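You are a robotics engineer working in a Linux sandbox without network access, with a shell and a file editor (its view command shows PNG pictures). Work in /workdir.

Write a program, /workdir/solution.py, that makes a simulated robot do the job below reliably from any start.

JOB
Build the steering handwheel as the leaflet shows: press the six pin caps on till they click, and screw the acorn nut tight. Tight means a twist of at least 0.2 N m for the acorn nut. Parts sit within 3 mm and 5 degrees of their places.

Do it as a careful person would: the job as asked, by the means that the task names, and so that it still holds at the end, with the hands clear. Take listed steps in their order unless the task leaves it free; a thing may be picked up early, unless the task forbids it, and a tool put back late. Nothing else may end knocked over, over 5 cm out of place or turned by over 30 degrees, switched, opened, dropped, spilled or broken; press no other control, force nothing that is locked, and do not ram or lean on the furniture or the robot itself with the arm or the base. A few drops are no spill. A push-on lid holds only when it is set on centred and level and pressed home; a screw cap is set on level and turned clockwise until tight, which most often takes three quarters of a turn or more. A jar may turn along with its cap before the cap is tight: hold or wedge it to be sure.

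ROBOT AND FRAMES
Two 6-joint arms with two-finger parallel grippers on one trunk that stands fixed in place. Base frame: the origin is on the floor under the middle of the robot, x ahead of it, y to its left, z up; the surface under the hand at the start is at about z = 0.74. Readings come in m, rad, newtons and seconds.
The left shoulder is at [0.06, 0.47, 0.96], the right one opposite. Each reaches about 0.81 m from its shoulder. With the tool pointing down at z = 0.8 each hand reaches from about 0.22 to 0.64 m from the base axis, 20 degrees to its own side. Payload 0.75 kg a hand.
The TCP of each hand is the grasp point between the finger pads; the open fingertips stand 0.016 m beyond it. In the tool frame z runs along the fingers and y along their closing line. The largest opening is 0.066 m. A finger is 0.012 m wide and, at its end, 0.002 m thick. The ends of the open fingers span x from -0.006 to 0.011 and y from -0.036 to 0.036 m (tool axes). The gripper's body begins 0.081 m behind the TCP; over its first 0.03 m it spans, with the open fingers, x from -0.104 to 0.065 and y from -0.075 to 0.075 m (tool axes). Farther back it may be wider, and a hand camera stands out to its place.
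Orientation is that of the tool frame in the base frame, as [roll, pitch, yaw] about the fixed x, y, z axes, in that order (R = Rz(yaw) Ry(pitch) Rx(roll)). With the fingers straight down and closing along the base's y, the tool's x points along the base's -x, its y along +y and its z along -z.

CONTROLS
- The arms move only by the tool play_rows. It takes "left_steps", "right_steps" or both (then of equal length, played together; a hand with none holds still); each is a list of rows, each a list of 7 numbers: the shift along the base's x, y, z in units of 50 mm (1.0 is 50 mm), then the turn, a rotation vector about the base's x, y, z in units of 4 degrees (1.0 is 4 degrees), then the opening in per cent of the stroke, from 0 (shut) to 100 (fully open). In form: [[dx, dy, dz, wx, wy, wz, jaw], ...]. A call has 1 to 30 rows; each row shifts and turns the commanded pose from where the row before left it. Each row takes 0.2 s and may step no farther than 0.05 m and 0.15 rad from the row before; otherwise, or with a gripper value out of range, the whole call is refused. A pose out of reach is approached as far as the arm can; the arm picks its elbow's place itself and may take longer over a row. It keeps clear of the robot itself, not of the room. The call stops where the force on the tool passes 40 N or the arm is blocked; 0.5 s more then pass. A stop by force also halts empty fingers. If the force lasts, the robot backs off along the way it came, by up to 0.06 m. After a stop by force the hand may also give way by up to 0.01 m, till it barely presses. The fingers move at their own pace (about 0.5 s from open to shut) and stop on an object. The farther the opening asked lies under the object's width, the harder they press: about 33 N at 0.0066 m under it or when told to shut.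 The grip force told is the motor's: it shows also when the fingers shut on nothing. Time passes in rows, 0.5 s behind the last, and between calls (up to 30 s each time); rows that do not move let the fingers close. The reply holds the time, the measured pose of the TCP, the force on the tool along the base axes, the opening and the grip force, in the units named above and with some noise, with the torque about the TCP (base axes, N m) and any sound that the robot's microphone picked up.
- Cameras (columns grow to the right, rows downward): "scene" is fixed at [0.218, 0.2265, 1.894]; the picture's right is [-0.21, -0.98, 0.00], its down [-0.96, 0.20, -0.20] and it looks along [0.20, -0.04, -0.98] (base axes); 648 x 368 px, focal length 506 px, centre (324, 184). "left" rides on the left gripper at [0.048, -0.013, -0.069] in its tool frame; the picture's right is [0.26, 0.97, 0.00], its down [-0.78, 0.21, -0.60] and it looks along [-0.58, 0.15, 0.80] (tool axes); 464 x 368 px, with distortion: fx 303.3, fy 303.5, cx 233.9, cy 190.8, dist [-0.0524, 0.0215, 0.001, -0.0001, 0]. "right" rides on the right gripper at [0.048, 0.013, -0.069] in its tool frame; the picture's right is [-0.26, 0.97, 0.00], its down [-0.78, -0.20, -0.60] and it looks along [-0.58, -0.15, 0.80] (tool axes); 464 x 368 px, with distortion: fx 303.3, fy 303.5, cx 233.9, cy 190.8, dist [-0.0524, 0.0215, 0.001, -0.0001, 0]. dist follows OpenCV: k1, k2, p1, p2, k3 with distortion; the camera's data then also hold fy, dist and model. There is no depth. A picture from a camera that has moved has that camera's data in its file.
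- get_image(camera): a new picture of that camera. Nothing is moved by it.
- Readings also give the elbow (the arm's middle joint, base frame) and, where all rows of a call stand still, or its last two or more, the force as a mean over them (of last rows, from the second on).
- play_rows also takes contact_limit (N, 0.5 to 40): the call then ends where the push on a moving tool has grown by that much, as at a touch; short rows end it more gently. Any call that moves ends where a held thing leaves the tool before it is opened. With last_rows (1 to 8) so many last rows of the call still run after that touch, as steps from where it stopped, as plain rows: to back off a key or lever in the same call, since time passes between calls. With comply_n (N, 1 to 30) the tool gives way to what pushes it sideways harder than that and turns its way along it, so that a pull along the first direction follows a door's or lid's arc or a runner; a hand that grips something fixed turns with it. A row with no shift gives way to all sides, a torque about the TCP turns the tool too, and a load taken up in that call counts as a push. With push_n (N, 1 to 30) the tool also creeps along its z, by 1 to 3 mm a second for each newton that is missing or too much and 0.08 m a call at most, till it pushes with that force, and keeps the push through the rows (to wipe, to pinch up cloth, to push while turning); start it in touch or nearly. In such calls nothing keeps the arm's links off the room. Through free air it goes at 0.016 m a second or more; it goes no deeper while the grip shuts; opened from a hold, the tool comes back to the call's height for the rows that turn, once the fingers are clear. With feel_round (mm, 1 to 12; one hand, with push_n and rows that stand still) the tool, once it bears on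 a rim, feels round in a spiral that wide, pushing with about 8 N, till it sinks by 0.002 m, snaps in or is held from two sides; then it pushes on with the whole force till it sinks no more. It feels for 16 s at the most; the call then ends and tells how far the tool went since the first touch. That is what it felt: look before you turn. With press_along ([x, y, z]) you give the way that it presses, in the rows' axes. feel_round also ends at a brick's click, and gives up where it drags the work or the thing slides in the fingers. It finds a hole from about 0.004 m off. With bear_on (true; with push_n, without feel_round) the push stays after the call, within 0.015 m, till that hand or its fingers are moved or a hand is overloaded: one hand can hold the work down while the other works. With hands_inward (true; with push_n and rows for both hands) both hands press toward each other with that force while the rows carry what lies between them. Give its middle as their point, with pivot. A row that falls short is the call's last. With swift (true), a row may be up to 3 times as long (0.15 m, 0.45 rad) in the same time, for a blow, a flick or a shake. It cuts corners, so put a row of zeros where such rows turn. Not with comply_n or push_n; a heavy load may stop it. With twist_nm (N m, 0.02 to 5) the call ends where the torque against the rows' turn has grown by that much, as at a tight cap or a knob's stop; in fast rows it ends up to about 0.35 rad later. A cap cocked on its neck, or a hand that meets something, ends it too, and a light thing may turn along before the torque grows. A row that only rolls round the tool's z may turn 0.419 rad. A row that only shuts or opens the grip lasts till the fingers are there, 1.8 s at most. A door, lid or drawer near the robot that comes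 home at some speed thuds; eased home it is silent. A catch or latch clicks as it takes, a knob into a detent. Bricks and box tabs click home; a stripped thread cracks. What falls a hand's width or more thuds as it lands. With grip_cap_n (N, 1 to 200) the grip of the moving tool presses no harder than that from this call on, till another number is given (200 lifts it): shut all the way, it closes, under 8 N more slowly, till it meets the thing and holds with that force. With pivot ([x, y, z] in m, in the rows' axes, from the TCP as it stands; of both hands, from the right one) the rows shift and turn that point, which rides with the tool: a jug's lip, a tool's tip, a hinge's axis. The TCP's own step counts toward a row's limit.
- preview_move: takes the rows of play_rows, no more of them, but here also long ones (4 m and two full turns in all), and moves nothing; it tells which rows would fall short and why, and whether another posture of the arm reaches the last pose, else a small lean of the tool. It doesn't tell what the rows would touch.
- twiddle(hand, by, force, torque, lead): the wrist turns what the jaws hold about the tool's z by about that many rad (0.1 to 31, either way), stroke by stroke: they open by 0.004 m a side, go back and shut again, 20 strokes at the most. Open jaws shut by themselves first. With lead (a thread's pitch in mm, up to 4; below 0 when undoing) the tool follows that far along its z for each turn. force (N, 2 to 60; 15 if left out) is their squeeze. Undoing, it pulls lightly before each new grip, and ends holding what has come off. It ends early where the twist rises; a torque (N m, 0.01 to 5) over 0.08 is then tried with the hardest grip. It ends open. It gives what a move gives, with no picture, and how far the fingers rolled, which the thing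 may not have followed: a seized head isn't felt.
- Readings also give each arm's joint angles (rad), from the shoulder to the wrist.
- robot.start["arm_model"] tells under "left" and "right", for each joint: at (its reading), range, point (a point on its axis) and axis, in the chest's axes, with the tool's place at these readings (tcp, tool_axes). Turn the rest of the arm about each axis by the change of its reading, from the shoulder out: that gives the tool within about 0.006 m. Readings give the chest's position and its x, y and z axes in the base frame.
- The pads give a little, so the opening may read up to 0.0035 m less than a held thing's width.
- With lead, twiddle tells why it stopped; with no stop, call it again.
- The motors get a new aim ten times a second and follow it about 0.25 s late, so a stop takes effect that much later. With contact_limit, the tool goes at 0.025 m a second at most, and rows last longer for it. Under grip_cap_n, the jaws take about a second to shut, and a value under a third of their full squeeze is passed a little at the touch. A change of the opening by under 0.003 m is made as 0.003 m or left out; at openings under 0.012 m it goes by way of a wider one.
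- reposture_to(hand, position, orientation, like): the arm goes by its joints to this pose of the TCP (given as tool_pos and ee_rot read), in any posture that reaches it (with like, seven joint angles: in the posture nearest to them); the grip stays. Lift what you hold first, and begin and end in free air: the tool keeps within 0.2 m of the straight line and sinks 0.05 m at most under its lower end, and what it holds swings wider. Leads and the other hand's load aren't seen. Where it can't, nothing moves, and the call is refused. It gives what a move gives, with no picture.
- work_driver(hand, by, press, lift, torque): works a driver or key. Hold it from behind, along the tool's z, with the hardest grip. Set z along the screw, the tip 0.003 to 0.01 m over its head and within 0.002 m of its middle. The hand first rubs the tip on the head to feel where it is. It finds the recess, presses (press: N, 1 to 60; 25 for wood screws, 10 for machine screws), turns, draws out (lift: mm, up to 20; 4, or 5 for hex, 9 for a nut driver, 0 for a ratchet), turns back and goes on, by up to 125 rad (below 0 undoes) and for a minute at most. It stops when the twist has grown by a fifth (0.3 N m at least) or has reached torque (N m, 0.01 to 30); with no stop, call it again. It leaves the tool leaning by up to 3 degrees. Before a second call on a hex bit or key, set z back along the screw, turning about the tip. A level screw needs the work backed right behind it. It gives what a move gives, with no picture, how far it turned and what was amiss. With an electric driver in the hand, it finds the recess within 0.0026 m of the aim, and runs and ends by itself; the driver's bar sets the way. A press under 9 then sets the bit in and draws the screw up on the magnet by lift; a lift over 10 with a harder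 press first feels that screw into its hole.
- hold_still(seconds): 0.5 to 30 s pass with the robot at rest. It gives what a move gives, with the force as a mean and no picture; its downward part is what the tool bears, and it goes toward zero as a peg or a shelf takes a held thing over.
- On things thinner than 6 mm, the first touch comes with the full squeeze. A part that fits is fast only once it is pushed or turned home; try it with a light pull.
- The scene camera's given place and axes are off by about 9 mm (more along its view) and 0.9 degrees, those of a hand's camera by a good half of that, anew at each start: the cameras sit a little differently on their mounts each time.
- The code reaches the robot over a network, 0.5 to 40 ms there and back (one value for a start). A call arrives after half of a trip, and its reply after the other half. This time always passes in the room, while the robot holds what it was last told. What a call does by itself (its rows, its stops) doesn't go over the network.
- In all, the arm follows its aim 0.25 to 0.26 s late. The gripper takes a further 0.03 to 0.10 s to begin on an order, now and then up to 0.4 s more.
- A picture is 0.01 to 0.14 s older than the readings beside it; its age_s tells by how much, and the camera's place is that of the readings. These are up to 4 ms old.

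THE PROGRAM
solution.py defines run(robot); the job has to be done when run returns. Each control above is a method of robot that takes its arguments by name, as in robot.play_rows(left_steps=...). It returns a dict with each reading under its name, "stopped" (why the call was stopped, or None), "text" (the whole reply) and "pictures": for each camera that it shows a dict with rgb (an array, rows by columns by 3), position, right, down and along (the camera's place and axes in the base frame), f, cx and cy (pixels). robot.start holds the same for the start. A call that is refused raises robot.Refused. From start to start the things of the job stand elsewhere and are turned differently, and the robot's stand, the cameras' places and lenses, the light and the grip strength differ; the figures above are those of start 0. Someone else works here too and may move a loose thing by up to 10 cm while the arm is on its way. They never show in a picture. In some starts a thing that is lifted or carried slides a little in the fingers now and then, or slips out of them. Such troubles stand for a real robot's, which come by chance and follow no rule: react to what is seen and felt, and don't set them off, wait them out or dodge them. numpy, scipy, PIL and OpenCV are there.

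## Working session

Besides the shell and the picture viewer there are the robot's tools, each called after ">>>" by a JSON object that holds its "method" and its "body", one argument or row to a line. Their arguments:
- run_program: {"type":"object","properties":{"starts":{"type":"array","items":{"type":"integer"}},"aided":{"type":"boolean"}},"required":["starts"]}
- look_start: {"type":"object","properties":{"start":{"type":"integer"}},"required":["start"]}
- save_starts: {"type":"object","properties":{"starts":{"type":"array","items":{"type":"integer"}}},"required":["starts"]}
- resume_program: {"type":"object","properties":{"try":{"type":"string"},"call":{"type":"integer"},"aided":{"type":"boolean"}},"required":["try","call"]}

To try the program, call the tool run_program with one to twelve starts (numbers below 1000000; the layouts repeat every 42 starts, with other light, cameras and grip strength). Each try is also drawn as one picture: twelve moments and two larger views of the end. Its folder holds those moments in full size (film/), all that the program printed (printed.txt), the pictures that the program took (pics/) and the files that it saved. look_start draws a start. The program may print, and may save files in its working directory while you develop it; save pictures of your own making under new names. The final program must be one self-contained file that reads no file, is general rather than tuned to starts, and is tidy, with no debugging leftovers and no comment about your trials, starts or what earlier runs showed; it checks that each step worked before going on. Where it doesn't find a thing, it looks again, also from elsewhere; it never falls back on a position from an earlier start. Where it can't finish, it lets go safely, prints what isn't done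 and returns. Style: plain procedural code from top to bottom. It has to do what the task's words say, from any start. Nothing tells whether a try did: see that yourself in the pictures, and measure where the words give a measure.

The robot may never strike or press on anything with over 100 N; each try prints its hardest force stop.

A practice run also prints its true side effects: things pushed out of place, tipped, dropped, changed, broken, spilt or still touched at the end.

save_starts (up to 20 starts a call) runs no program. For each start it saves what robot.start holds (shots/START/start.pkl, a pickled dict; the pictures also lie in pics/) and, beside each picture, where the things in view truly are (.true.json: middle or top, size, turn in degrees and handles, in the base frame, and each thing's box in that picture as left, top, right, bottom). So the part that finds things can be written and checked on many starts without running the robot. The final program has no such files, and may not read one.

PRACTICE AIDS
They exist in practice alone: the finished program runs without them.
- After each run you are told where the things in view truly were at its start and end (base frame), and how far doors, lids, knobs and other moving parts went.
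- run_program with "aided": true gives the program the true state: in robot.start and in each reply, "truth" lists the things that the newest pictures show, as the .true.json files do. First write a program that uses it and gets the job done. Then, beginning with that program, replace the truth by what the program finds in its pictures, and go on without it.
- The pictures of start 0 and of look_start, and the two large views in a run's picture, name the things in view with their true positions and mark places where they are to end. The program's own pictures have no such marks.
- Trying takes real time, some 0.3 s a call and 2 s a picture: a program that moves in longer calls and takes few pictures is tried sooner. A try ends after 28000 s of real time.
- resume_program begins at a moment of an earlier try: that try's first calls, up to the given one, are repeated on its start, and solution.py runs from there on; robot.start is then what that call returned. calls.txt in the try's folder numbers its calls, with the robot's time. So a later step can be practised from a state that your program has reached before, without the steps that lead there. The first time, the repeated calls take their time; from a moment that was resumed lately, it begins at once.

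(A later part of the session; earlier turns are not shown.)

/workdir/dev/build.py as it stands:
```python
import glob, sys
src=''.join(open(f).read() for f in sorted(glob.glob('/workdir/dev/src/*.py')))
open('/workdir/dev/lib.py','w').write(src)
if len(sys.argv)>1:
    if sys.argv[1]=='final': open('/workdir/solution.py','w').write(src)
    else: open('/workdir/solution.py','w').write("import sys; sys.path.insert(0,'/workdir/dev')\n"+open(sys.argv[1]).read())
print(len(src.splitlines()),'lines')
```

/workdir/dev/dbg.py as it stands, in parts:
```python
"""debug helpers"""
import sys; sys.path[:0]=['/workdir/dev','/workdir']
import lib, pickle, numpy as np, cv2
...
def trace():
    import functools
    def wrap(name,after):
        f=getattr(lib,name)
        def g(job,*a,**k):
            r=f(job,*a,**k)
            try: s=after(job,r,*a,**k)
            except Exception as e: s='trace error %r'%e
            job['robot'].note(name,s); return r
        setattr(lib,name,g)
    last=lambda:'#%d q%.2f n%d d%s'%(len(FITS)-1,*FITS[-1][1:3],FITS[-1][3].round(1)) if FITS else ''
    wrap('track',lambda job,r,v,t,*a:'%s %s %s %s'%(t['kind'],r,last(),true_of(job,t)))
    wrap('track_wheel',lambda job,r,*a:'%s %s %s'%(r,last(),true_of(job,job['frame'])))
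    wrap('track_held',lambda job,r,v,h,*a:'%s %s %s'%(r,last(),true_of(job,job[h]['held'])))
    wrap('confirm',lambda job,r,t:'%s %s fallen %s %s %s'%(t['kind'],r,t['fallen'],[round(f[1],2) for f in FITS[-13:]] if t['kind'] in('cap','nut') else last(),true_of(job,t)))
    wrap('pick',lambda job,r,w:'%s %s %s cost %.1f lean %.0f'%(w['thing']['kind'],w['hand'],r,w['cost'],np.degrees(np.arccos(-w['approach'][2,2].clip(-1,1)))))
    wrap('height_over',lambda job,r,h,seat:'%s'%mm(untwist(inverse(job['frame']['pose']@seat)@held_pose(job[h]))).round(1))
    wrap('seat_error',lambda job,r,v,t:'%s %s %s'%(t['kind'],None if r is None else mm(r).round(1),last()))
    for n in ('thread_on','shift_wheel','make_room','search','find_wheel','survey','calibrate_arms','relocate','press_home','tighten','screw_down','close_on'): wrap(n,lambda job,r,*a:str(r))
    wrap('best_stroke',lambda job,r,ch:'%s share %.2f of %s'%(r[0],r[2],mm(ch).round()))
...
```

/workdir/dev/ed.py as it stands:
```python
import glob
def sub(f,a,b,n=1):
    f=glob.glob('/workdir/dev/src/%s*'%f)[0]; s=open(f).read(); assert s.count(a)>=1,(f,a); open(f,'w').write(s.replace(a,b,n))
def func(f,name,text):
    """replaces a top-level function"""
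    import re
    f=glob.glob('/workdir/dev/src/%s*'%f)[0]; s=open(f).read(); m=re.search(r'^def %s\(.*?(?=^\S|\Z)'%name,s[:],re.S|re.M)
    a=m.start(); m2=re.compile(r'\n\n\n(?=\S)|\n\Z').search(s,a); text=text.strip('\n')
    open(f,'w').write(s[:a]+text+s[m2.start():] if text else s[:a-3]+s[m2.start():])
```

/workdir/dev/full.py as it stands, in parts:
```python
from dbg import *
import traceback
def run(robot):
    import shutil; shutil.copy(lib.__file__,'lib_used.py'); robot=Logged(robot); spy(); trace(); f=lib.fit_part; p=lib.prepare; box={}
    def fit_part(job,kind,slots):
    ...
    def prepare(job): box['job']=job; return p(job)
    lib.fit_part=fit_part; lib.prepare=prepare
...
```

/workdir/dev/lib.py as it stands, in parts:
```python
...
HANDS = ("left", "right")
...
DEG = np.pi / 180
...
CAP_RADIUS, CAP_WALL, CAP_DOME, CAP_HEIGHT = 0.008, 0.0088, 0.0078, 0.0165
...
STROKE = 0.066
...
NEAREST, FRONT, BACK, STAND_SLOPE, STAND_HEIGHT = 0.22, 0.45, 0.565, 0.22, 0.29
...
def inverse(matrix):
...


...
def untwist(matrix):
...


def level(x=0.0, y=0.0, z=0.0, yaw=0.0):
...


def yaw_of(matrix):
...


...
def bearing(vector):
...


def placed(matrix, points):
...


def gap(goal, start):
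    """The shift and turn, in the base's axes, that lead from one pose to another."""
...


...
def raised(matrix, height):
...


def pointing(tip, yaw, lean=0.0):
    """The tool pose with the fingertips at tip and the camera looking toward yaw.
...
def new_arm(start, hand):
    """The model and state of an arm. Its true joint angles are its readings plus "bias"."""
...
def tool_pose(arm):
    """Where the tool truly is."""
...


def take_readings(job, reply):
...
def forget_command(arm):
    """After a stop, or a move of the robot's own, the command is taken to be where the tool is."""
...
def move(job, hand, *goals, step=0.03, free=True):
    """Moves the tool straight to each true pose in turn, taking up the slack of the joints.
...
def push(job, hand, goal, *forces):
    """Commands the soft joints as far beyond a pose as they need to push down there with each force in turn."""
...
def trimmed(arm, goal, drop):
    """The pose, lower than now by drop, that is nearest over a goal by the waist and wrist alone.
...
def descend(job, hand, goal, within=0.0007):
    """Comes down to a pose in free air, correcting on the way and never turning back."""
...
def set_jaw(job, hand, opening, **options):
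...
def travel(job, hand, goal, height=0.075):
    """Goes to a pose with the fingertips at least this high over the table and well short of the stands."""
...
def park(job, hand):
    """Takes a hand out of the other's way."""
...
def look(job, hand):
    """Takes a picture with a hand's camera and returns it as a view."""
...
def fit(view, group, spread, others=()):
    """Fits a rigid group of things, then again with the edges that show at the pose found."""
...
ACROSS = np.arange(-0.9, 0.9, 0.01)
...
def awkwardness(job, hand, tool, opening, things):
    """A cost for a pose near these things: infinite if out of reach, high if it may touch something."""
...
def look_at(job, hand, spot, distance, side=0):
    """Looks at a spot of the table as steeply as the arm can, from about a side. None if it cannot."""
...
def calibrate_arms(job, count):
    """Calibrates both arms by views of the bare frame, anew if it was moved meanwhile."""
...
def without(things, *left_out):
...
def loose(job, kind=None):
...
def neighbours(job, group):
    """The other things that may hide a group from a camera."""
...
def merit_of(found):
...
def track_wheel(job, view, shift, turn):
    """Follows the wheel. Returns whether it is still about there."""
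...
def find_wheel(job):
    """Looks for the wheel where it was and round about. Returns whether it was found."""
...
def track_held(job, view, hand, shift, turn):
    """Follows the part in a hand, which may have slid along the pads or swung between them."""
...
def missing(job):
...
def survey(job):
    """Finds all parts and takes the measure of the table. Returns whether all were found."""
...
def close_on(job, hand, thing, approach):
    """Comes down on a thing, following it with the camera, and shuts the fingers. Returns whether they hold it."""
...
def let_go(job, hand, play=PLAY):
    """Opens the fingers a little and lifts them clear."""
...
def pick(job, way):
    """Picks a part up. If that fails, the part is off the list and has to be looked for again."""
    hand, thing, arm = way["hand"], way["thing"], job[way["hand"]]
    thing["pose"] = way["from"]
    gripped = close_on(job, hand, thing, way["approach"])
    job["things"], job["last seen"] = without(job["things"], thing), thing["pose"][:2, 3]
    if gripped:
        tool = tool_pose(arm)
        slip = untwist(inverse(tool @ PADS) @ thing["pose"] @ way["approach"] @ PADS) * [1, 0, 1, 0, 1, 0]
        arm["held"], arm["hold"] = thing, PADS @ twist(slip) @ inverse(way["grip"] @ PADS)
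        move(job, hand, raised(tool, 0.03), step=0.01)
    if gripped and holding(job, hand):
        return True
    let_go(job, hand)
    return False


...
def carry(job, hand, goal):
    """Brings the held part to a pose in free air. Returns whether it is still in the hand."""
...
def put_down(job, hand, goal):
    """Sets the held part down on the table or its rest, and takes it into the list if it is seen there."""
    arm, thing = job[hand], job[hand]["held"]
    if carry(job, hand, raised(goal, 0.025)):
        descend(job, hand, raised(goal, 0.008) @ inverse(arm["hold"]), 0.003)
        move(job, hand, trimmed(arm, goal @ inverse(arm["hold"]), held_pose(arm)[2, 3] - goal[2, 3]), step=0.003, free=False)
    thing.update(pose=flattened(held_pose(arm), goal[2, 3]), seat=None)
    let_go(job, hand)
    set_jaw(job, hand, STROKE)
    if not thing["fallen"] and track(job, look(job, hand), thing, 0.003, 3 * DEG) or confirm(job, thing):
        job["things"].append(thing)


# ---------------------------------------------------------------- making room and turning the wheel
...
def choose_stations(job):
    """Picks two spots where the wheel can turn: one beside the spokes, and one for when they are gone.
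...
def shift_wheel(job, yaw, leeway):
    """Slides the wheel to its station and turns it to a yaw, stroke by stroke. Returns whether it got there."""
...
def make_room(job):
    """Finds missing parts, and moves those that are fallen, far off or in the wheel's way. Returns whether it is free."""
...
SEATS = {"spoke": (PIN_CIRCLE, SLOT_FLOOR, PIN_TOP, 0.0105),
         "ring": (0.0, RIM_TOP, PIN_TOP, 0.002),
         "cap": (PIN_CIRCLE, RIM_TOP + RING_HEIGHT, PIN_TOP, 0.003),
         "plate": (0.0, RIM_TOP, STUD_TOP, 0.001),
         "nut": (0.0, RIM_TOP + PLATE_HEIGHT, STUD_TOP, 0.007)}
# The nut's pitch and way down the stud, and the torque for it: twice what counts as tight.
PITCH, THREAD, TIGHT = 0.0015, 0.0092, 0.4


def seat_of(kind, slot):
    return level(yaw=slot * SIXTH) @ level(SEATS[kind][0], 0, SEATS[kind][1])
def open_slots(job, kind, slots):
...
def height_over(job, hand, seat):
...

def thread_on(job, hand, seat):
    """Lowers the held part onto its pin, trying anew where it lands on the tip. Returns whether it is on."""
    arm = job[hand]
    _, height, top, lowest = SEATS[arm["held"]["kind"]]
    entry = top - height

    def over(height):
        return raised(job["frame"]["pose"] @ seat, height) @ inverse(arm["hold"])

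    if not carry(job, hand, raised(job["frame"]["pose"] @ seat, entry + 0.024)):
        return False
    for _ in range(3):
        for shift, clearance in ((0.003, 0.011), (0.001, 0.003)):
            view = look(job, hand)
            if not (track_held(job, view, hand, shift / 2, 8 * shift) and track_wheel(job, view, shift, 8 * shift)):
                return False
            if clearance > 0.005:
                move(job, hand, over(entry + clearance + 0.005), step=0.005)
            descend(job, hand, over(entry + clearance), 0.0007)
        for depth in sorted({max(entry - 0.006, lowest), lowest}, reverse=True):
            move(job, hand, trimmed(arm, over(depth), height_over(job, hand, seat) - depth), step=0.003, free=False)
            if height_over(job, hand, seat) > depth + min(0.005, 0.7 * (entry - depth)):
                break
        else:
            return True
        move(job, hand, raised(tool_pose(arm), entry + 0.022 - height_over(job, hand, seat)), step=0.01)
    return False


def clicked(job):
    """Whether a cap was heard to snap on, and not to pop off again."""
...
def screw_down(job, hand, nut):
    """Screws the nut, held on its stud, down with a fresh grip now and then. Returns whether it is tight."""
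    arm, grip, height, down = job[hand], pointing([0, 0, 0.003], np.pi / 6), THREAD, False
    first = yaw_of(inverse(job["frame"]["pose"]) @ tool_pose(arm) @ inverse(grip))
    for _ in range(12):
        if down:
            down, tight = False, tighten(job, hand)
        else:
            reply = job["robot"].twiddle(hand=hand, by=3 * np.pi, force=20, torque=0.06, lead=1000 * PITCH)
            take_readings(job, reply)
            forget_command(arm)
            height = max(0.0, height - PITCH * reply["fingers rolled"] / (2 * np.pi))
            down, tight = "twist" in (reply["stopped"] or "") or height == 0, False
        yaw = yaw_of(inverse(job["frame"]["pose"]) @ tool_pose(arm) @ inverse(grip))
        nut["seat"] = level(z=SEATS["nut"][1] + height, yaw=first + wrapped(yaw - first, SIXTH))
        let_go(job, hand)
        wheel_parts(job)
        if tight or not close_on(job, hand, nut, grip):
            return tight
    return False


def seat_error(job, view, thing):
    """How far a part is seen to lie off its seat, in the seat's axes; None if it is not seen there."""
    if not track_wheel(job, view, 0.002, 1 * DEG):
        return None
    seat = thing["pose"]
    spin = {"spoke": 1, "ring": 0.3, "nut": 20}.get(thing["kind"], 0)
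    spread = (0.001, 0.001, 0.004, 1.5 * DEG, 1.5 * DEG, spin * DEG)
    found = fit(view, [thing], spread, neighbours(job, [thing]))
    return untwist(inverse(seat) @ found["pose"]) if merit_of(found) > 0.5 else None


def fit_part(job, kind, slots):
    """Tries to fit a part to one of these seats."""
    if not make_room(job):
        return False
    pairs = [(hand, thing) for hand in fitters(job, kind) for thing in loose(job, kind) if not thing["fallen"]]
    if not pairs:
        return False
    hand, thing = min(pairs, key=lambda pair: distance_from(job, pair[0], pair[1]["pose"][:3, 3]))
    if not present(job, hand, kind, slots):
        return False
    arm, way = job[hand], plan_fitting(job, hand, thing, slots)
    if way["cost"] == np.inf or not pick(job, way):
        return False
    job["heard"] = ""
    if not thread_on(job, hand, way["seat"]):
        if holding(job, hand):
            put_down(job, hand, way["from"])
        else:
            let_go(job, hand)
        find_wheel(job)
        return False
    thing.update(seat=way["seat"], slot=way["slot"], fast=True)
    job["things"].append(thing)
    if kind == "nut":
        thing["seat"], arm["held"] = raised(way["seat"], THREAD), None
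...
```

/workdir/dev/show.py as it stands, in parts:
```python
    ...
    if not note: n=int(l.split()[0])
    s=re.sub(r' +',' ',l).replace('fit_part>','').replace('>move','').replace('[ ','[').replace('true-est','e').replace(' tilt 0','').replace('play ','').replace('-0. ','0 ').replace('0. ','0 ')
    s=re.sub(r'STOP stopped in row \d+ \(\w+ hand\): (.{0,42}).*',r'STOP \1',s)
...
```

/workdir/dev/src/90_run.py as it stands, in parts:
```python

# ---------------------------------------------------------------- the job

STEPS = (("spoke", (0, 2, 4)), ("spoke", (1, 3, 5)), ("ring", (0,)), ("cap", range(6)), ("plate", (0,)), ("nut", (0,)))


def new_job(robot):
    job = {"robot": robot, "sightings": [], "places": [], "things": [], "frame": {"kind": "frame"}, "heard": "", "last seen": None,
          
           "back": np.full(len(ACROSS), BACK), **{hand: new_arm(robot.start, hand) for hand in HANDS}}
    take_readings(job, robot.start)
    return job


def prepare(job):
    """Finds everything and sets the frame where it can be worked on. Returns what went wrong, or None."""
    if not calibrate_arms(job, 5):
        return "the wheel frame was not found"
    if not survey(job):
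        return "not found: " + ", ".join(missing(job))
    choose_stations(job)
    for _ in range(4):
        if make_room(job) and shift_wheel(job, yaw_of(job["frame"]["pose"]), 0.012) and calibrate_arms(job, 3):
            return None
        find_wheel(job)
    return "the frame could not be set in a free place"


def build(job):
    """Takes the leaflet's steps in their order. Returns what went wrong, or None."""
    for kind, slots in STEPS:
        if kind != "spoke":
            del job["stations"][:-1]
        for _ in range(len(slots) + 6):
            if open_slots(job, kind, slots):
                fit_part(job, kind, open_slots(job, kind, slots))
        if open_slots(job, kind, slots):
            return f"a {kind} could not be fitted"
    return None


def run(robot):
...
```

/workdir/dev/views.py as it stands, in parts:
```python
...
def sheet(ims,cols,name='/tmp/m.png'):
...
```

```bash
cd /workdir; grep -h "seat_error" runs/024_*/log.txt runs/025*/log.txt runs/028*/log.txt | sed 's/  */ /g; s/ seat_error //; s/\[ /[/; s/ d\[.*//; s/#[0-9]* //' | grep -v "^cap" | sort | awk '{printf "%s; ", $0} END {print ""}'; grep -h "seat_error cap" runs/028*/log.txt | sed 's/  */ /g; s/ seat_error //; s/\[ /[/; s/ d\[.*//; s/#[0-9]* //'; grep -h "HEARD" runs/024_*/log.txt | sed 's/.*HEARD//; s/|.*//' | sort | uniq -c; grep -h "^[0-9]* [0-9]*s" runs/024_start1/log.txt | awk '{print $3, $5}' | sed 's/>move$//; s/>travel$//; s/fit_part>//; s/build>//; s/prepare>//' | sort | uniq -c | sort -rn | head -24
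```

```text
nut [-0. 0. 0.4 -0.1 -0.3 0.4] q0.88 n93; nut [-0.2 -0.1 0.8 -0.3 -0.3 0.2] q0.87 n91; plate [0.2 0.5 -1.8 -1. -0.7 0. ] q0.85 n99; plate [0.6 0.5 -2. -0.7 -0.9 -0. ] q0.78 n90; ring [-0.1 0.6 -0.8 0. -0.2 0.2] q0.89 n117; ring [-0.2 0.2 0.6 0.3 -0.1 -0.2] q0.79 n117; ring [0.4 0.6 -0.1 -0.1 -0.4 0. ] q0.83 n158; spoke [-0.2 -0.1 1.1 -1. -0.4 0.1] q0.86 n100; spoke [-0.2 0.2 0.3 0.5 -0.2 0.1] q0.84 n127; spoke [-0.3 -0.2 0. -0.7 -0.2 0.1] q0.93 n108; spoke [-0.4 -0. 0.4 -0.3 -0.5 -0. ] q0.89 n103; spoke [0. -0. 0.1 -0.3 -0.2 0.1] q0.89 n125; spoke [0. 0.3 0.5 1.2 -0.2 -0.1] q0.87 n150; spoke [0.1 -0.1 -0.4 -0.3 -0.2 0. ] q0.90 n94; spoke [0.1 -0.3 0. -0.7 -0.5 0.2] q0.91 n107; spoke [0.1 0. 0.3 0.6 -0.2 -0.1] q0.88 n152; spoke [0.1 0.1 -0. 0.8 0. -0.1] q0.94 n134; spoke [0.1 0.1 0.1 0.2 0. 0. ] q0.93 n148; spoke [0.2 -0.1 -0.2 -0.5 0.1 0.2] q0.87 n119; spoke [0.2 0. 0.1 -0. -0.3 -0.3] q0.93 n132; spoke [0.2 0. 0.4 0.2 -0.1 0. ] q0.85 n98; spoke [0.2 0.2 0.1 0.6 -0.4 -0.1] q0.81 n97; spoke [0.4 -0. -0.1 0.8 -0. -0.4] q0.90 n153; spoke [0.4 -0. 0.9 0.2 -0.4 -0. ] q0.89 n152; spoke [0.5 -0.2 1.5 1.4 -0.6 -0.1] q0.81 n112; 
cap [-0.4 0.2 0.3 0.3 -0.3 -0. ] q0.80 n64
cap [-0.3 0.7 1.8 -0.3 -0.7 0. ] q0.79 n63
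cap [0. 0.7 1.9 -0.1 -0.6 -0. ] q0.84 n67
cap [0.1 0.3 1.5 -0. -0.5 0. ] q0.85 n68
cap [0.1 -0.4 2.2 -0.4 0.1 -0. ] q0.85 n68
cap [0.6 0. 0.2 -0.3 -0.2 0. ] q0.78 n62
      1  pop
      9  snap
    258 play close_on>descend
    188 play thread_on>descend
    116 play close_on
     93 get_ close_on
     68 play thread_on
     46 play close_on>set_jaw
     46 get_ thread_on
     45 play thread_on>carry
     40 play shift_wheel
     24 play survey>scan>look_at
     24 get_ survey>scan>look_at
     21 play pick
     20 play shift_wheel>set_jaw
     20 play shift_wheel>let_go>set_jaw
     20 play shift_wheel>let_go
     20 get_ shift_wheel
     18 play press_home
     18 play calibrate_arms>study_frame
     16 get_ calibrate_arms>study_frame
     15 play set_jaw
     15 play relocate>put_down>carry
     15 play let_go>set_jaw
     15 play let_go
     15 play close_on>park
```

```bash
cd /workdir; cat > /tmp/e.py <<'E'
import sys; sys.path.insert(0,'/workdir/dev')
from ed import *
sub('80','''PITCH, THREAD, TIGHT = 0.0015, 0.0092, 0.4
''','''PITCH, THREAD, TIGHT = 0.0015, 0.0092, 0.4
# A held cap shines, and so seems this much nearer the camera's side of the hand than it is.
GLARE = 0.0009
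''')
func('80','thread_on','''
def thread_on(job, hand, seat):
    """Lowers the held part onto its pin, trying anew where it lands on the tip. Returns whether it is on."""
    arm, kind = job[hand], job[hand]["held"]["kind"]
    _, height, top, lowest = SEATS[kind]
    entry = top - height

    def over(height):
        return raised(job["frame"]["pose"] @ seat, height) @ inverse(arm["hold"]) @ level(aside)

    if not carry(job, hand, raised(job["frame"]["pose"] @ seat, entry + 0.024)):
        return False
    for aside in np.array([0, 0, 0.0007, -0.0007]) + GLARE * (kind == "cap"):
        for shift, clearance in ((0.003, 0.011), (0.001, 0.003)):
            view = look(job, hand)
            if not (track_held(job, view, hand, shift / 2, 8 * shift) and track_wheel(job, view, shift, 8 * shift)):
                return False
            if clearance > 0.005:
                move(job, hand, over(entry + clearance + 0.005), step=0.005)
            descend(job, hand, over(entry + clearance), 0.0007)
        for depth in (entry - 0.0035, (entry + lowest) / 2 - 0.001, lowest):
            if height_over(job, hand, seat) > depth + 0.0007:
                move(job, hand, trimmed(arm, over(depth), height_over(job, hand, seat) - depth), step=0.003, free=False)
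            if height_over(job, hand, seat) > depth + min(0.005, 0.7 * (entry - depth)):
                break
        else:
            return True
        move(job, hand, raised(tool_pose(arm), entry + 0.022 - height_over(job, hand, seat)), step=0.01)
    return False
''')
func('80','press_home','''
def press_home(job, hand, cap, turn):
    """Presses on a cap with the fingertips, harder and harder. Returns whether it clicked."""
    arm = job[hand]
    touch = pointing(placed(cap["pose"], np.array([0, 0, CAP_HEIGHT])), bearing(-tool_pose(arm)[:2, 0]) + turn)
    if awkwardness(job, hand, touch, 0.005, loose(job)) == np.inf:
        return False
    arm["jaw"] = 0.005
    travel(job, hand, raised(touch, 0.016))
    descend(job, hand, raised(touch, 0.003), 0.0012)
    touch = trimmed(arm, touch, gap(tool_pose(arm), touch)[2])
    move(job, hand, touch, free=False)
    for force in range(10, 47, 6):
        if clicked(job) or push(job, hand, touch, force - 3, force):
            break
    move(job, hand, raised(touch, 0.008), step=0.003, free=False)
    move(job, hand, raised(touch, 0.05))
    return clicked(job)
''')
func('80','seat_error','''
def seat_error(job, view, thing):
    """How far a part is seen to lie off its seat, in the seat's axes; None if it is not seen there."""
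    if not view or not track_wheel(job, view, 0.002, 1 * DEG):
        return None
    seat = thing["pose"]
    spin = {"spoke": 1, "ring": 0.3, "nut": 20}.get(thing["kind"], 0)
    spread = (0.001, 0.001, 0.004, 1.5 * DEG, 1.5 * DEG, spin * DEG)
    found = fit(view, [thing], spread, neighbours(job, [thing]))
    return untwist(inverse(seat) @ found["pose"]) if merit_of(found) > 0.55 else None


def on_seat(job, hand, thing):
    """Whether a part is seen on its seat, from where the hand is or else from other sides."""
    set_jaw(job, hand, STROKE)
    for side in (None, 0, 90, -90):
        view = look(job, hand) if side is None else look_at(job, hand, thing["pose"][:3, 3], 0.2, side)
        error = seat_error(job, view, thing)
        if error is not None and (np.abs(error[:5]) < (0.002, 0.002, 0.004, 3 * DEG, 3 * DEG)).all():
            return True
    return False
''')
sub('80','''    set_jaw(job, hand, STROKE)
    seat_error(job, look(job, hand), thing)
    if kind == "cap":
        thing["fast"] = clicked(job) or press_home(job, hand, thing)
    return thing["fast"]''','''    for turn in (0, 90, -45, 0) if kind == "cap" else (0,):
        if not on_seat(job, hand, thing):
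            job["things"] = without(job["things"], thing)
            return False
        if kind == "cap":
            thing["fast"] = clicked(job) or press_home(job, hand, thing, turn * DEG)
        if thing["fast"]:
            break
    return thing["fast"]''')
sub('80','''        if tight or not close_on(job, hand, nut, grip):
            return tight
    return False''','''        if tight or not any(close_on(job, hand, nut, grip) or let_go(job, hand) or not find_wheel(job) for _ in range(3)):
            return tight
    return False''') if 0 else None
open('/workdir/dev/src/90_run.py','w').write('''

# ---------------------------------------------------------------- the job

STEPS = (("spoke", (0, 2, 4)), ("spoke", (1, 3, 5)), ("ring", (0,)), ("cap", range(6)), ("plate", (0,)), ("nut", (0,)))


def new_job(robot):
    job = {"robot": robot, "frame": {"kind": "frame"}, "things": [], "last seen": None, "heard": "",
           "sightings": [], "places": [], "back": np.full(len(ACROSS), BACK),
           **{hand: new_arm(robot.start, hand) for hand in HANDS}}
    take_readings(job, robot.start)
    return job


def prepare(job):
    """Finds everything and sets the frame where it can be worked on. Returns what went wrong, or None."""
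    if not calibrate_arms(job, 5):
        return "the wheel frame was not found"
    if not survey(job):
        return "not found: " + ", ".join(missing(job))
    choose_stations(job)
    for _ in range(4):
        if make_room(job) and shift_wheel(job, yaw_of(job["frame"]["pose"]), 0.012) and calibrate_arms(job, 3):
            return None
        find_wheel(job)
    return "the frame could not be set in a free place"


def build(job):
    """Takes the leaflet's steps in their order. Returns what went wrong, or None."""
    for kind, slots in STEPS:
        if kind != "spoke":
            del job["stations"][:-1]
        for _ in range(len(slots) + 6):
            if open_slots(job, kind, slots):
                fit_part(job, kind, open_slots(job, kind, slots))
        if open_slots(job, kind, slots):
            return f"a {kind} could not be fitted"
    slack = [thing["kind"] for thing in job["things"] if not thing["fast"]]
    return "not fast: " + ", ".join(slack) if slack else None


def run(robot):
    job = new_job(robot)
    try:
        trouble = prepare(job) or build(job)
    except robot.Refused as refusal:
        trouble = f"the robot refused a move ({refusal})"
    for hand in HANDS:
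        forget_command(job[hand])
        if job[hand]["held"]:
            put_down(job, hand, job[hand]["held"]["origin"])
        park(job, hand)
    print("The handwheel is built." if trouble is None else "The handwheel is not finished: " + trouble)
''')
sub('70','thing["pose"] = way["from"]','thing["pose"] = thing["origin"] = way["from"]')
sub('80','put_down(job, hand, way["from"])','put_down(job, hand, thing["origin"])')
E
python /tmp/e.py; sed -i "s/'tighten','screw_down','close_on')/'tighten','screw_down','close_on','on_seat')/" dev/dbg.py; python dev/build.py dev/full.py; cat dev/dry.sh; time bash dev/dry.sh 4 5 2>&1 | tail -5 | cut -c1-250
```

```text
1890 lines
export OMP_NUM_THREADS=1 OPENBLAS_NUM_THREADS=1; cd /workdir/dev; python build.py
A=("$@"); n=$(( (${#A[@]}+1)/2 ))
(python t32.py ${A[@]:0:$n} > /tmp/a.txt 2>&1 &  python t32.py ${A[@]:$n} > /tmp/b.txt 2>&1; wait); cat /tmp/a.txt /tmp/b.txt | sed 's/ ~[rl]/~/g; s/ R\([a-z]\)/ \1/g; s/ L\([a-z]\)/ \U\1/g' | cut -c1-170
1890 lines
4 OK D65/54 D65/54 10s p C n |~ s s~ s s~ s s10 s | R C~ C~ C~ C~ C C44~ C p n
5 OK D61/52 D61/51 9s p C C N n |~ s s~ s s s~ s10 | R C C~ C C~ C C p n
real	0m11.001s
user	0m19.480s
sys	0m0.302s
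```

```bash
cd /workdir; cat > /tmp/e.py <<'E'
import sys; sys.path.insert(0,'/workdir/dev')
from ed import *
sub('80','''        for depth in (entry - 0.0035, (entry + lowest) / 2 - 0.001, lowest):
            if height_over(job, hand, seat) > depth + 0.0007:
                move(job, hand, trimmed(arm, over(depth), height_over(job, hand, seat) - depth), step=0.003, free=False)
            if height_over(job, hand, seat) > depth + min(0.005, 0.7 * (entry - depth)):
                break
        else:
            return True
''','''        unloaded = job["reply"][hand + "_ft_force"][2]
        for depth in (entry - 0.0035, max(entry - 0.006, lowest), lowest):
            now = height_over(job, hand, seat)
            landed = now > entry - 0.0018 and job["reply"][hand + "_ft_force"][2] > unloaded + 5
            if now > depth + 0.001 and not landed:
                move(job, hand, trimmed(arm, over(depth), now - depth), step=0.003, free=False)
        if height_over(job, hand, seat) < lowest + min(0.005, 0.7 * (entry - lowest)):
            return True
''')
sub('80','''    _, height, top, lowest = SEATS[kind]
    entry = top - height
''','''    _, floor, top, lowest = SEATS[kind]
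    entry = top - floor
''')
E
python /tmp/e.py; python dev/build.py dev/full.py
```

```text
1891 lines
```

>>> {"method": "run_program", "body": {
  "starts": [46,47,48,49,50,51],
  "aided": true
}}

```text
start 46: the program ran to its end; ended at 1896 s after 1448 calls; force stops 0; side effects: none; picture: runs/029_start46/film.png
truly, at the start (base frame, m): wheel frame middle [0.525, -0.03, 0.767], turned -90.0 degrees; wheel spoke middle [0.383, -0.361, 0.749], turned -107.0 degrees; wheel spoke middle [0.456, -0.378, 0.749], turned -91.0 degrees; wheel spoke middle [0.493, -0.376, 0.749], turned -91.0 degrees; wheel spoke middle [0.54, -0.326, 0.749], turned -98.0 degrees; wheel spoke middle [0.604, -0.331, 0.749], turned -86.0 degrees; wheel spoke middle [0.653, -0.389, 0.749], turned -84.0 degrees; face ring middle [0.564, 0.325, 0.758], turned -92.0 degrees; hub plate middle [0.385, -0.218, 0.748], turned -86.0 degrees; pin cap middle [0.341, 0.447, 0.748], turned -111.0 degrees; pin cap middle [0.378, 0.135, 0.748], turned -137.0 degrees; pin cap middle [0.342, 0.082, 0.748], turned -109.0 degrees; pin cap middle [0.668, 0.131, 0.748], turned -156.0 degrees; pin cap middle [0.373, 0.254, 0.748], turned -84.0 degrees; pin cap middle [0.341, 0.162, 0.748], turned 102.0 degrees; acorn nut middle [0.349, -0.034, 0.753], turned -38.0 degrees
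truly, at the end (base frame, m): wheel frame middle [0.431, -0.098, 0.767], turned -180.0 degrees; wheel spoke middle [0.379, -0.01, 0.757], turned 121.0 degrees; wheel spoke middle [0.381, -0.186, 0.757], turned -120.0 degrees; wheel spoke middle [0.532, -0.097, 0.757], turned 0.0 degrees; wheel spoke middle [0.482, -0.186, 0.757], turned -60.0 degrees; wheel spoke middle [0.329, -0.099, 0.757], turned -179.0 degrees; wheel spoke middle [0.481, -0.01, 0.757], turned 60.0 degrees; face ring middle [0.431, -0.098, 0.77], turned -180.0 degrees; hub plate middle [0.43, -0.098, 0.774], turned 179.0 degrees; pin cap middle [0.484, -0.004, 0.782], turned 161.0 degrees; pin cap middle [0.377, -0.193, 0.782], turned -28.0 degrees; pin cap middle [0.322, -0.099, 0.782], turned -12.0 degrees; pin cap middle [0.376, -0.005, 0.782], turned -150.0 degrees; pin cap middle [0.539, -0.097, 0.782], turned 160.0 degrees; pin cap middle [0.486, -0.192, 0.782], turned -90.0 degrees; acorn nut middle [0.431, -0.098, 0.795], turned -98.0 degrees
The handwheel is built.
sssssS!srccccccpn

start 47: the program ran to its end; ended at 1663 s after 1250 calls; force stops 0; side effects: none; picture: runs/029_start47/film.png
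truly, at the start (base frame, m): wheel frame middle [0.552, 0.022, 0.767], turned 179.0 degrees; wheel spoke middle [0.32, -0.318, 0.749], turned 114.0 degrees; wheel spoke middle [0.403, -0.363, 0.749], turned -89.0 degrees; wheel spoke middle [0.456, -0.345, 0.749], turned -94.0 degrees; wheel spoke middle [0.505, -0.293, 0.749], turned -92.0 degrees; wheel spoke middle [0.558, -0.308, 0.749], turned -88.0 degrees; wheel spoke middle [0.605, -0.351, 0.749], turned -94.0 degrees; face ring middle [0.505, 0.395, 0.758], turned -86.0 degrees; hub plate middle [0.378, -0.164, 0.748], turned 174.0 degrees; pin cap middle [0.391, 0.212, 0.748], turned 98.0 degrees; pin cap middle [0.357, 0.557, 0.748], turned -62.0 degrees; pin cap middle [0.307, 0.435, 0.748], turned 7.0 degrees; pin cap middle [0.476, 0.203, 0.748], turned 107.0 degrees; pin cap middle [0.341, 0.117, 0.748], turned -137.0 degrees; pin cap middle [0.299, 0.097, 0.748], turned 130.0 degrees; acorn nut middle [0.434, 0.202, 0.753], turned -86.0 degrees
truly, at the end (base frame, m): wheel frame middle [0.366, -0.06, 0.767], turned -135.0 degrees; wheel spoke middle [0.393, -0.158, 0.757], turned -75.0 degrees; wheel spoke middle [0.267, -0.034, 0.757], turned 165.0 degrees; wheel spoke middle [0.437, 0.012, 0.757], turned 45.0 degrees; wheel spoke middle [0.339, 0.038, 0.757], turned 105.0 degrees; wheel spoke middle [0.294, -0.132, 0.757], turned -135.0 degrees; wheel spoke middle [0.464, -0.086, 0.757], turned -15.0 degrees; face ring middle [0.366, -0.06, 0.77], turned -15.0 degrees; hub plate middle [0.366, -0.06, 0.774], turned 158.0 degrees; pin cap middle [0.442, 0.017, 0.782], turned -55.0 degrees; pin cap middle [0.289, -0.137, 0.782], turned 155.0 degrees; pin cap middle [0.394, -0.165, 0.782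], turned 150.0 degrees; pin cap middle [0.261, -0.032, 0.782], turned 67.0 degrees; pin cap middle [0.471, -0.088, 0.782], turned 134.0 degrees; pin cap middle [0.337, 0.045, 0.782], turned 156.0 degrees; acorn nut middle [0.366, -0.06, 0.795], turned -113.0 degrees
The handwheel is built.
ssssssR!rcC!cccccP!pN!n

start 48: the program ran to its end; ended at 481 s after 303 calls; force stops 0; side effects: none; picture: runs/029_start48/film.png
truly, at the start (base frame, m): wheel frame middle [0.556, -0.131, 0.767], turned -88.0 degrees; wheel spoke middle [0.358, -0.466, 0.749], turned 55.0 degrees; wheel spoke middle [0.443, -0.454, 0.749], turned -89.0 degrees; wheel spoke middle [0.488, -0.459, 0.749], turned -91.0 degrees; wheel spoke middle [0.538, -0.447, 0.749], turned -86.0 degrees; wheel spoke middle [0.612, -0.476, 0.749], turned -88.0 degrees; wheel spoke middle [0.661, -0.395, 0.749], turned -94.0 degrees; face ring middle [0.549, 0.243, 0.758], turned -86.0 degrees; hub plate middle [0.358, -0.313, 0.748], turned -93.0 degrees; pin cap middle [0.364, 0.137, 0.748], turned 103.0 degrees; pin cap middle [0.429, 0.045, 0.748], turned 110.0 degrees; pin cap middle [0.382, 0.267, 0.748], turned -43.0 degrees; pin cap middle [0.379, 0.195, 0.748], turned 158.0 degrees; pin cap middle [0.376, 0.073, 0.748], turned 15.0 degrees; pin cap middle [0.592, 0.069, 0.748], turned -76.0 degrees; acorn nut middle [0.375, -0.054, 0.753], turned 142.0 degrees
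truly, at the end (base frame, m): wheel frame middle [0.556, -0.131, 0.767], turned -88.0 degrees; wheel spoke middle [0.358, -0.466, 0.749], turned 55.0 degrees; wheel spoke middle [0.443, -0.454, 0.749], turned -89.0 degrees; wheel spoke middle [0.488, -0.459, 0.749], turned -91.0 degrees; wheel spoke middle [0.538, -0.447, 0.749], turned -86.0 degrees; wheel spoke middle [0.612, -0.476, 0.749], turned -88.0 degrees; wheel spoke middle [0.661, -0.395, 0.749], turned -94.0 degrees; face ring middle [0.549, 0.243, 0.758], turned -86.0 degrees; hub plate middle [0.358, -0.313, 0.748], turned -93.0 degrees; pin cap middle [0.364, 0.137, 0.748], turned 103.0 degrees; pin cap middle [0.429, 0.045, 0.748], turned 110.0 degrees; pin cap middle [0.382, 0.267, 0.748], turned -43.0 degrees; pin cap middle [0.379, 0.195, 0.748], turned 158.0 degrees; pin cap middle [0.376, 0.073, 0.748], turned 15.0 degrees; pin cap middle [0.592, 0.069, 0.748], turned -76.0 degrees; acorn nut middle [0.375, -0.054, 0.753], turned 142.0 degrees
The handwheel is not finished: not found: ring
None

start 49: the program ran to its end; ended at 2038 s after 1418 calls; force stops 0; side effects: none; picture: runs/029_start49/film.png
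truly, at the start (base frame, m): wheel frame middle [0.602, -0.132, 0.767], turned 90.0 degrees; wheel spoke middle [0.366, -0.486, 0.749], turned -126.0 degrees; wheel spoke middle [0.449, -0.464, 0.749], turned -92.0 degrees; wheel spoke middle [0.51, -0.461, 0.749], turned -89.0 degrees; wheel spoke middle [0.655, -0.486, 0.749], turned -83.0 degrees; wheel spoke middle [0.583, -0.487, 0.749], turned 92.0 degrees; wheel spoke middle [0.407, -0.333, 0.749], turned -175.0 degrees; face ring middle [0.54, 0.205, 0.758], turned -90.0 degrees; hub plate middle [0.382, -0.22, 0.748], turned 172.0 degrees; pin cap middle [0.365, -0.058, 0.748], turned 133.0 degrees; pin cap middle [0.402, 0.388, 0.748], turned 5.0 degrees; pin cap middle [0.414, -0.053, 0.748], turned -94.0 degrees; pin cap middle [0.379, 0.148, 0.748], turned -3.0 degrees; pin cap middle [0.376, 0.193, 0.748], turned 20.0 degrees; pin cap middle [0.36, 0.255, 0.748], turned 159.0 degrees; acorn nut middle [0.366, 0.042, 0.753], turned -18.0 degrees
truly, at the end (base frame, m): wheel frame middle [0.41, -0.117, 0.767], turned 13.0 degrees; wheel spoke middle [0.341, -0.042, 0.757], turned 133.0 degrees; wheel spoke middle [0.51, -0.095, 0.757], turned 13.0 degrees; wheel spoke middle [0.44, -0.02, 0.757], turned 73.0 degrees; wheel spoke middle [0.311, -0.14, 0.757], turned -167.0 degrees; wheel spoke middle [0.48, -0.192, 0.757], turned -47.0 degrees; wheel spoke middle [0.381, -0.214, 0.757], turned -107.0 degrees; face ring middle [0.411, -0.118, 0.77], turned 73.0 degrees; hub plate middle [0.41, -0.117, 0.774], turned 39.0 degrees; pin cap middle [0.337, -0.038, 0.782], turned 4.0 degrees; pin cap middle [0.442, -0.014, 0.782], turned -89.0 degrees; pin cap middle [0.305, -0.141, 0.782], turned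 -148.0 degrees; pin cap middle [0.378, -0.221, 0.782], turned 87.0 degrees; pin cap middle [0.484, -0.197, 0.782], turned 165.0 degrees; pin cap middle [0.516, -0.093, 0.782], turned 3.0 degrees; acorn nut middle [0.41, -0.117, 0.795], turned -58.0 degrees
The handwheel is built.
sssssS!srC!ccccccpN!N!N!N!N!n

start 50: the program ran to its end; ended at 1699 s after 1242 calls; force stops 0; side effects: none; picture: runs/029_start50/film.png
truly, at the start (base frame, m): wheel frame middle [0.53, -0.04, 0.767], turned -88.0 degrees; wheel spoke middle [0.315, -0.352, 0.749], turned 91.0 degrees; wheel spoke middle [0.4, -0.423, 0.749], turned 117.0 degrees; wheel spoke middle [0.477, -0.364, 0.749], turned -90.0 degrees; wheel spoke middle [0.523, -0.359, 0.749], turned -97.0 degrees; wheel spoke middle [0.632, -0.355, 0.749], turned -79.0 degrees; wheel spoke middle [0.581, -0.205, 0.749], turned 172.0 degrees; face ring middle [0.546, 0.284, 0.758], turned -92.0 degrees; hub plate middle [0.393, -0.239, 0.748], turned 82.0 degrees; pin cap middle [0.337, 0.221, 0.748], turned -143.0 degrees; pin cap middle [0.341, 0.429, 0.748], turned 155.0 degrees; pin cap middle [0.355, 0.358, 0.748], turned -180.0 degrees; pin cap middle [0.36, 0.098, 0.748], turned -73.0 degrees; pin cap middle [0.351, 0.052, 0.748], turned 150.0 degrees; pin cap middle [0.348, -0.132, 0.748], turned -108.0 degrees; acorn nut middle [0.356, -0.034, 0.753], turned 173.0 degrees
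truly, at the end (base frame, m): wheel frame middle [0.41, -0.068, 0.767], turned -28.0 degrees; wheel spoke middle [0.325, -0.122, 0.757], turned -148.0 degrees; wheel spoke middle [0.5, -0.116, 0.757], turned -28.0 degrees; wheel spoke middle [0.406, 0.033, 0.757], turned 92.0 degrees; wheel spoke middle [0.496, -0.014, 0.757], turned 32.0 degrees; wheel spoke middle [0.414, -0.17, 0.757], turned -88.0 degrees; wheel spoke middle [0.321, -0.021, 0.757], turned 152.0 degrees; face ring middle [0.41, -0.068, 0.77], turned -88.0 degrees; hub plate middle [0.41, -0.068, 0.774], turned -9.0 degrees; pin cap middle [0.506, -0.119, 0.782], turned -4.0 degrees; pin cap middle [0.318, -0.126, 0.782], turned -172.0 degrees; pin cap middle [0.414, -0.177, 0.782], turned -70.0 degrees; pin cap middle [0.314, -0.018, 0.782], turned -26.0 degrees; pin cap middle [0.406, 0.04, 0.782], turned -118.0 degrees; pin cap middle [0.502, -0.011, 0.782], turned 11.0 degrees; acorn nut middle [0.41, -0.068, 0.795], turned 143.0 degrees
The handwheel is built.
ssssssrccccccpn

start 51: the program ran to its end; ended at 1793 s after 1360 calls; force stops 0; side effects: none; picture: runs/029_start51/film.png
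truly, at the start (base frame, m): wheel frame middle [0.525, 0.02, 0.767], turned -90.0 degrees; wheel spoke middle [0.39, -0.327, 0.749], turned -76.0 degrees; wheel spoke middle [0.457, -0.321, 0.749], turned -85.0 degrees; wheel spoke middle [0.508, -0.287, 0.749], turned 91.0 degrees; wheel spoke middle [0.552, -0.347, 0.749], turned -96.0 degrees; wheel spoke middle [0.597, -0.308, 0.749], turned -91.0 degrees; wheel spoke middle [0.636, -0.236, 0.749], turned -92.0 degrees; face ring middle [0.54, 0.355, 0.758], turned -90.0 degrees; hub plate middle [0.433, -0.168, 0.748], turned -87.0 degrees; pin cap middle [0.339, 0.39, 0.748], turned -162.0 degrees; pin cap middle [0.472, 0.554, 0.748], turned 56.0 degrees; pin cap middle [0.345, 0.055, 0.748], turned 66.0 degrees; pin cap middle [0.382, 0.203, 0.748], turned -106.0 degrees; pin cap middle [0.454, 0.176, 0.748], turned 89.0 degrees; pin cap middle [0.349, -0.009, 0.748], turned 80.0 degrees; acorn nut middle [0.57, 0.179, 0.753], turned 21.0 degrees
truly, at the end (base frame, m): wheel frame middle [0.42, -0.079, 0.767], turned 115.0 degrees; wheel spoke middle [0.478, 0.005, 0.757], turned 55.0 degrees; wheel spoke middle [0.319, -0.07, 0.757], turned 175.0 degrees; wheel spoke middle [0.463, -0.171, 0.757], turned -65.0 degrees; wheel spoke middle [0.362, -0.162, 0.757], turned -125.0 degrees; wheel spoke middle [0.376, 0.014, 0.757], turned 115.0 degrees; wheel spoke middle [0.521, -0.087, 0.757], turned -5.0 degrees; face ring middle [0.42, -0.079, 0.77], turned -5.0 degrees; hub plate middle [0.42, -0.078, 0.774], turned -150.0 degrees; pin cap middle [0.466, -0.177, 0.782], turned 30.0 degrees; pin cap middle [0.311, -0.07, 0.782], turned 68.0 degrees; pin cap middle [0.528, -0.088, 0.782], turned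 -54.0 degrees; pin cap middle [0.358, -0.168, 0.782], turned -12.0 degrees; pin cap middle [0.373, 0.019, 0.782], turned 128.0 degrees; pin cap middle [0.481, 0.011, 0.782], turned -148.0 degrees; acorn nut middle [0.42, -0.079, 0.795], turned -13.0 degrees
The handwheel is built.
ssssssrccccccpn
```

```bash
cd /workdir; for s in 46 47 49 50 51; do echo "== $s"; python dev/show.py 029:$s | cut -c1-110; done; echo == 48; python dev/show.py 029:48 | grep -v "confirm \(cap\|nut\|spoke\|plate\)" | cut -c1-110 | head -20
```

```text
== 46
90 confirm ring True fallen False #20 q0.80 n437 d[-0.4 0 -1.4 0 -0.1 0.1] e [1 -10 0] yaw -1
93 confirm spoke True fallen False #22 q0.69 n104 d[0.1 -0.3 0.4 0 0 0 ] e [-11 -10 0] yaw -1
100 confirm cap False fallen False [0.47, 0.44, 0.36, 0.39, 0.45, 0.36, 0.28, 0.21, 0.24, 0.24, 0.33, 0.29, 0.
102 confirm cap True fallen False [0.8, 0.53, 0.52, 0.4, 0.52, 0.62, 0.63, 0.47, 0.55, 0.5, 0.39, 0.38, 0.48] 
105 confirm nut True fallen False [0.77, 0.44, 0.45, 0.48, 0.39, 0.4, 0.47, 0.45, 0.46, 0.44, 0.51, 0.43, 0.47
643 thread_on False
657 fit_part spoke False
1413 tighten False
== 47
106 confirm ring True fallen False #20 q0.67 n374 d[0.1 0.1 0 -0.2 0 0 ] e [-3 1 0] yaw -0
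108 confirm nut True fallen False [0.62, 0.43, 0.43, 0.49, 0.42, 0.32, 0.5, 0.47, 0.49, 0.3, 0.23, 0.41, 0.47]
564 track_wheel False #133 q0.54 n106 d[0 0 0 0 0 -0.] e [1 1 -1] yaw -0
564 thread_on False
579 fit_part ring False
727 thread_on False
742 fit_part cap False
1017 1172s r thread_on>carry>travel p[352 -253 836] F[-2 -2 0] w0.0 STOP the held thing left the tool; the com
1017 thread_on False
1021 fit_part plate False
1029 confirm plate True fallen False #263 q0.81 n121 d[-0.1 0.2 -0.6 -0.1 0 0 ] e [1 1 0] yaw 0
1109 1260s r pick p[515 -428 789] F[0 0 -2] w0.0 STOP the held thing left the tool; the commande
1111 fit_part nut False
1119 confirm nut True fallen False [0.73, 0.44, 0.41, 0.4, 0.4, 0.44, 0.34, 0.43, 0.43, 0.4, 0.46, 0.42, 0.4] 
1188 tighten False
== 49
105 confirm spoke True fallen False #21 q0.75 n117 d[-0.4 -1. 0.1 0 0 -0.3] e [2 -2 0] yaw 0
108 confirm nut True fallen False [0.8, 0.42, 0.39, 0.41, 0.38, 0.38, 0.59, 0.51, 0.45, 0.41, 0.41, 0.44, 0.44
543 684s r thread_on>carry>travel p[574 -480 836] F[0 0 -1] w0.0 STOP the held thing left the tool; the comman
543 thread_on False
547 fit_part spoke False
583 confirm spoke True fallen False #143 q0.91 n160 d[3.1 -1.6 -0.8 0 0 1.6] e [2 0 0] yaw -1
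674 track cap False #165 q0.00 n0 d[0 0 0 0 0 0.] e [12 -46 0] yaw -0
676 fit_part cap False
699 875s r relocate>put_down>carry>travel p[400 -308 833] F[0 0 -2] w0.0 STOP the held thing left the tool; th
708 confirm cap False fallen True [0.29, 0.28, 0.31, 0.23, 0.39, 0.44, 0.47, 0.21, 0.41, 0.18, 0.3, 0.28, 0.49
716 confirm cap True fallen False [0.86, 0.41, 0.49, 0.47, 0.46, 0.47, 0.49, 0.47, 0.46, 0.49, 0.39, 0.46, 0.4
1189 track nut False #338 q0.46 n49 d[0.2 0.4 -0.1 0 0 -0.2] e [2 -1 0] yaw -1
1191 fit_part nut False
1199 confirm nut True fallen False [0.69, 0.51, 0.53, 0.42, 0.4, 0.32, 0.29, 0.36, 0.36, 0.46, 0.46, 0.4, 0.53
1202 track nut False #352 q0.49 n52 d[-0.1 0.3 -0.1 0 0 0.5] e [2 -1 0] yaw 0
1204 fit_part nut False
1212 confirm nut True fallen False [0.8, 0.41, 0.42, 0.46, 0.45, 0.5, 0.45, 0.44, 0.36, 0.45, 0.41, 0.36, 0.43
1215 track nut False #366 q0.51 n54 d[-0.4 -0.3 -0.2 0 0 0.3] e [1 -1 0] yaw -0
1217 fit_part nut False
1225 confirm nut True fallen False [0.7, 0.38, 0.45, 0.45, 0.48, 0.44, 0.41, 0.51, 0.5, 0.45, 0.3, 0.36, 0.38]
1241 track_wheel False #384 q0.55 n346 d[0 0.3 -0.3 0 -0.1 0 ] e [3 -1 -1] yaw 0
1241 thread_on False
1255 fit_part nut False
1273 track_wheel False #404 q0.56 n340 d[0 -0.1 0 0 -0.2 0 ] e [1 0 0] yaw 0
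1273 thread_on False
1285 fit_part nut False
1367 tighten False
== 50
89 confirm spoke True fallen False #21 q0.86 n140 d[0.7 -2.6 0.2 0 0 -3.8] e [-6 -2 0] yaw -1
93 confirm cap True fallen False [0.89, 0.52, 0.47, 0.47, 0.48, 0.43, 0.49, 0.42, 0.46, 0.44, 0.5, 0.42, 0.54]
95 confirm cap True fallen False [0.74, 0.44, 0.55, 0.54, 0.44, 0.42, 0.39, 0.39, 0.45, 0.47, 0.3, 0.46, 0.49]
99 confirm nut True fallen False [0.68, 0.42, 0.42, 0.35, 0.4, 0.39, 0.39, 0.37, 0.34, 0.35, 0.4, 0.39, 0.41] 
181 track cap False #71 q0.00 n0 d[0 0 0 0 0 0.] e [-5 -99 0] yaw 0
196 confirm cap False fallen True [0.56, 0.48, 0.79, 0.38, 0.0, 0.31, 0.23, 0.25, 0.3, 0.27, 0.27, 0.2, 0.24] 
199 confirm cap True fallen False [0.82, 0.46, 0.47, 0.5, 0.51, 0.37, 0.51, 0.51, 0.51, 0.38, 0.68, 0.38, 0.44
407 track_wheel False #167 q0.35 n77 d[-0.1 0 0.2 0 0 3.8] e [-6 20 1] yaw 15
582 track_wheel False #208 q0.25 n105 d[5.4 -4.8 0.3 0 0 -6. ] e [26 -6 0] yaw -19
1143 tighten False
1206 tighten False
== 51
90 confirm ring True fallen False #20 q0.77 n410 d[-0.3 0 1. 0 0 -0.1] e [-3 6 0] yaw 0
92 confirm nut True fallen False [0.81, 0.44, 0.48, 0.37, 0.47, 0.37, 0.37, 0.35, 0.34, 0.43, 0.41, 0.37, 0.39
1284 tighten False
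1324 tighten False
== 48
110 confirm ring False fallen False #25 q0.54 n291 d[1. -2. 0 0.1 0.1 0 ] e [0 0 0] yaw 0
168 confirm ring False fallen False #43 q0.50 n266 d[1.2 -2.2 -0.2 0.1 0.2 -0.2] e [-1 1 0] yaw -0
190 confirm ring False fallen False #46 q0.56 n300 d[1.4 -2.2 -0.1 0.1 0.1 0.1] e [0 0 0] yaw -0
240 confirm ring False fallen False #49 q0.52 n281 d[1.1 -2. 0 0.1 0.1 0 ] e [0 -1 0] yaw 0
301 search False
301 survey False
```

```bash
cd /workdir; cat > dev/t52.py <<'E'
from views import *
def big(run,k,box=None):
    d=glob.glob('/workdir/runs/%s_start%s'%tuple(run.split(':')))[0]; im=cv2.imread(d+'/fits/%03d.png'%k)
    g=(im==(0,255,0)).all(2); m=(im==(255,0,255)).all(2); out=cv2.resize(im,None,fx=1.5,fy=1.5,interpolation=cv2.INTER_CUBIC)
    for mask,c in((g,(0,255,0)),(m,(255,0,255))):
        for y,x in zip(*np.nonzero(mask)): cv2.circle(out,(int(x*1.5+.5),int(y*1.5+.5)),1,c,-1)
    return out
if __name__=='__main__':
    sheet([big(a.rsplit(':',1)[0],int(a.rsplit(':',1)[1])) for a in sys.argv[1:]],2)
E
cd dev; python t52.py 029:48:25 029:47:133 029:49:384 029:49:338
```

```text
(no output)
```

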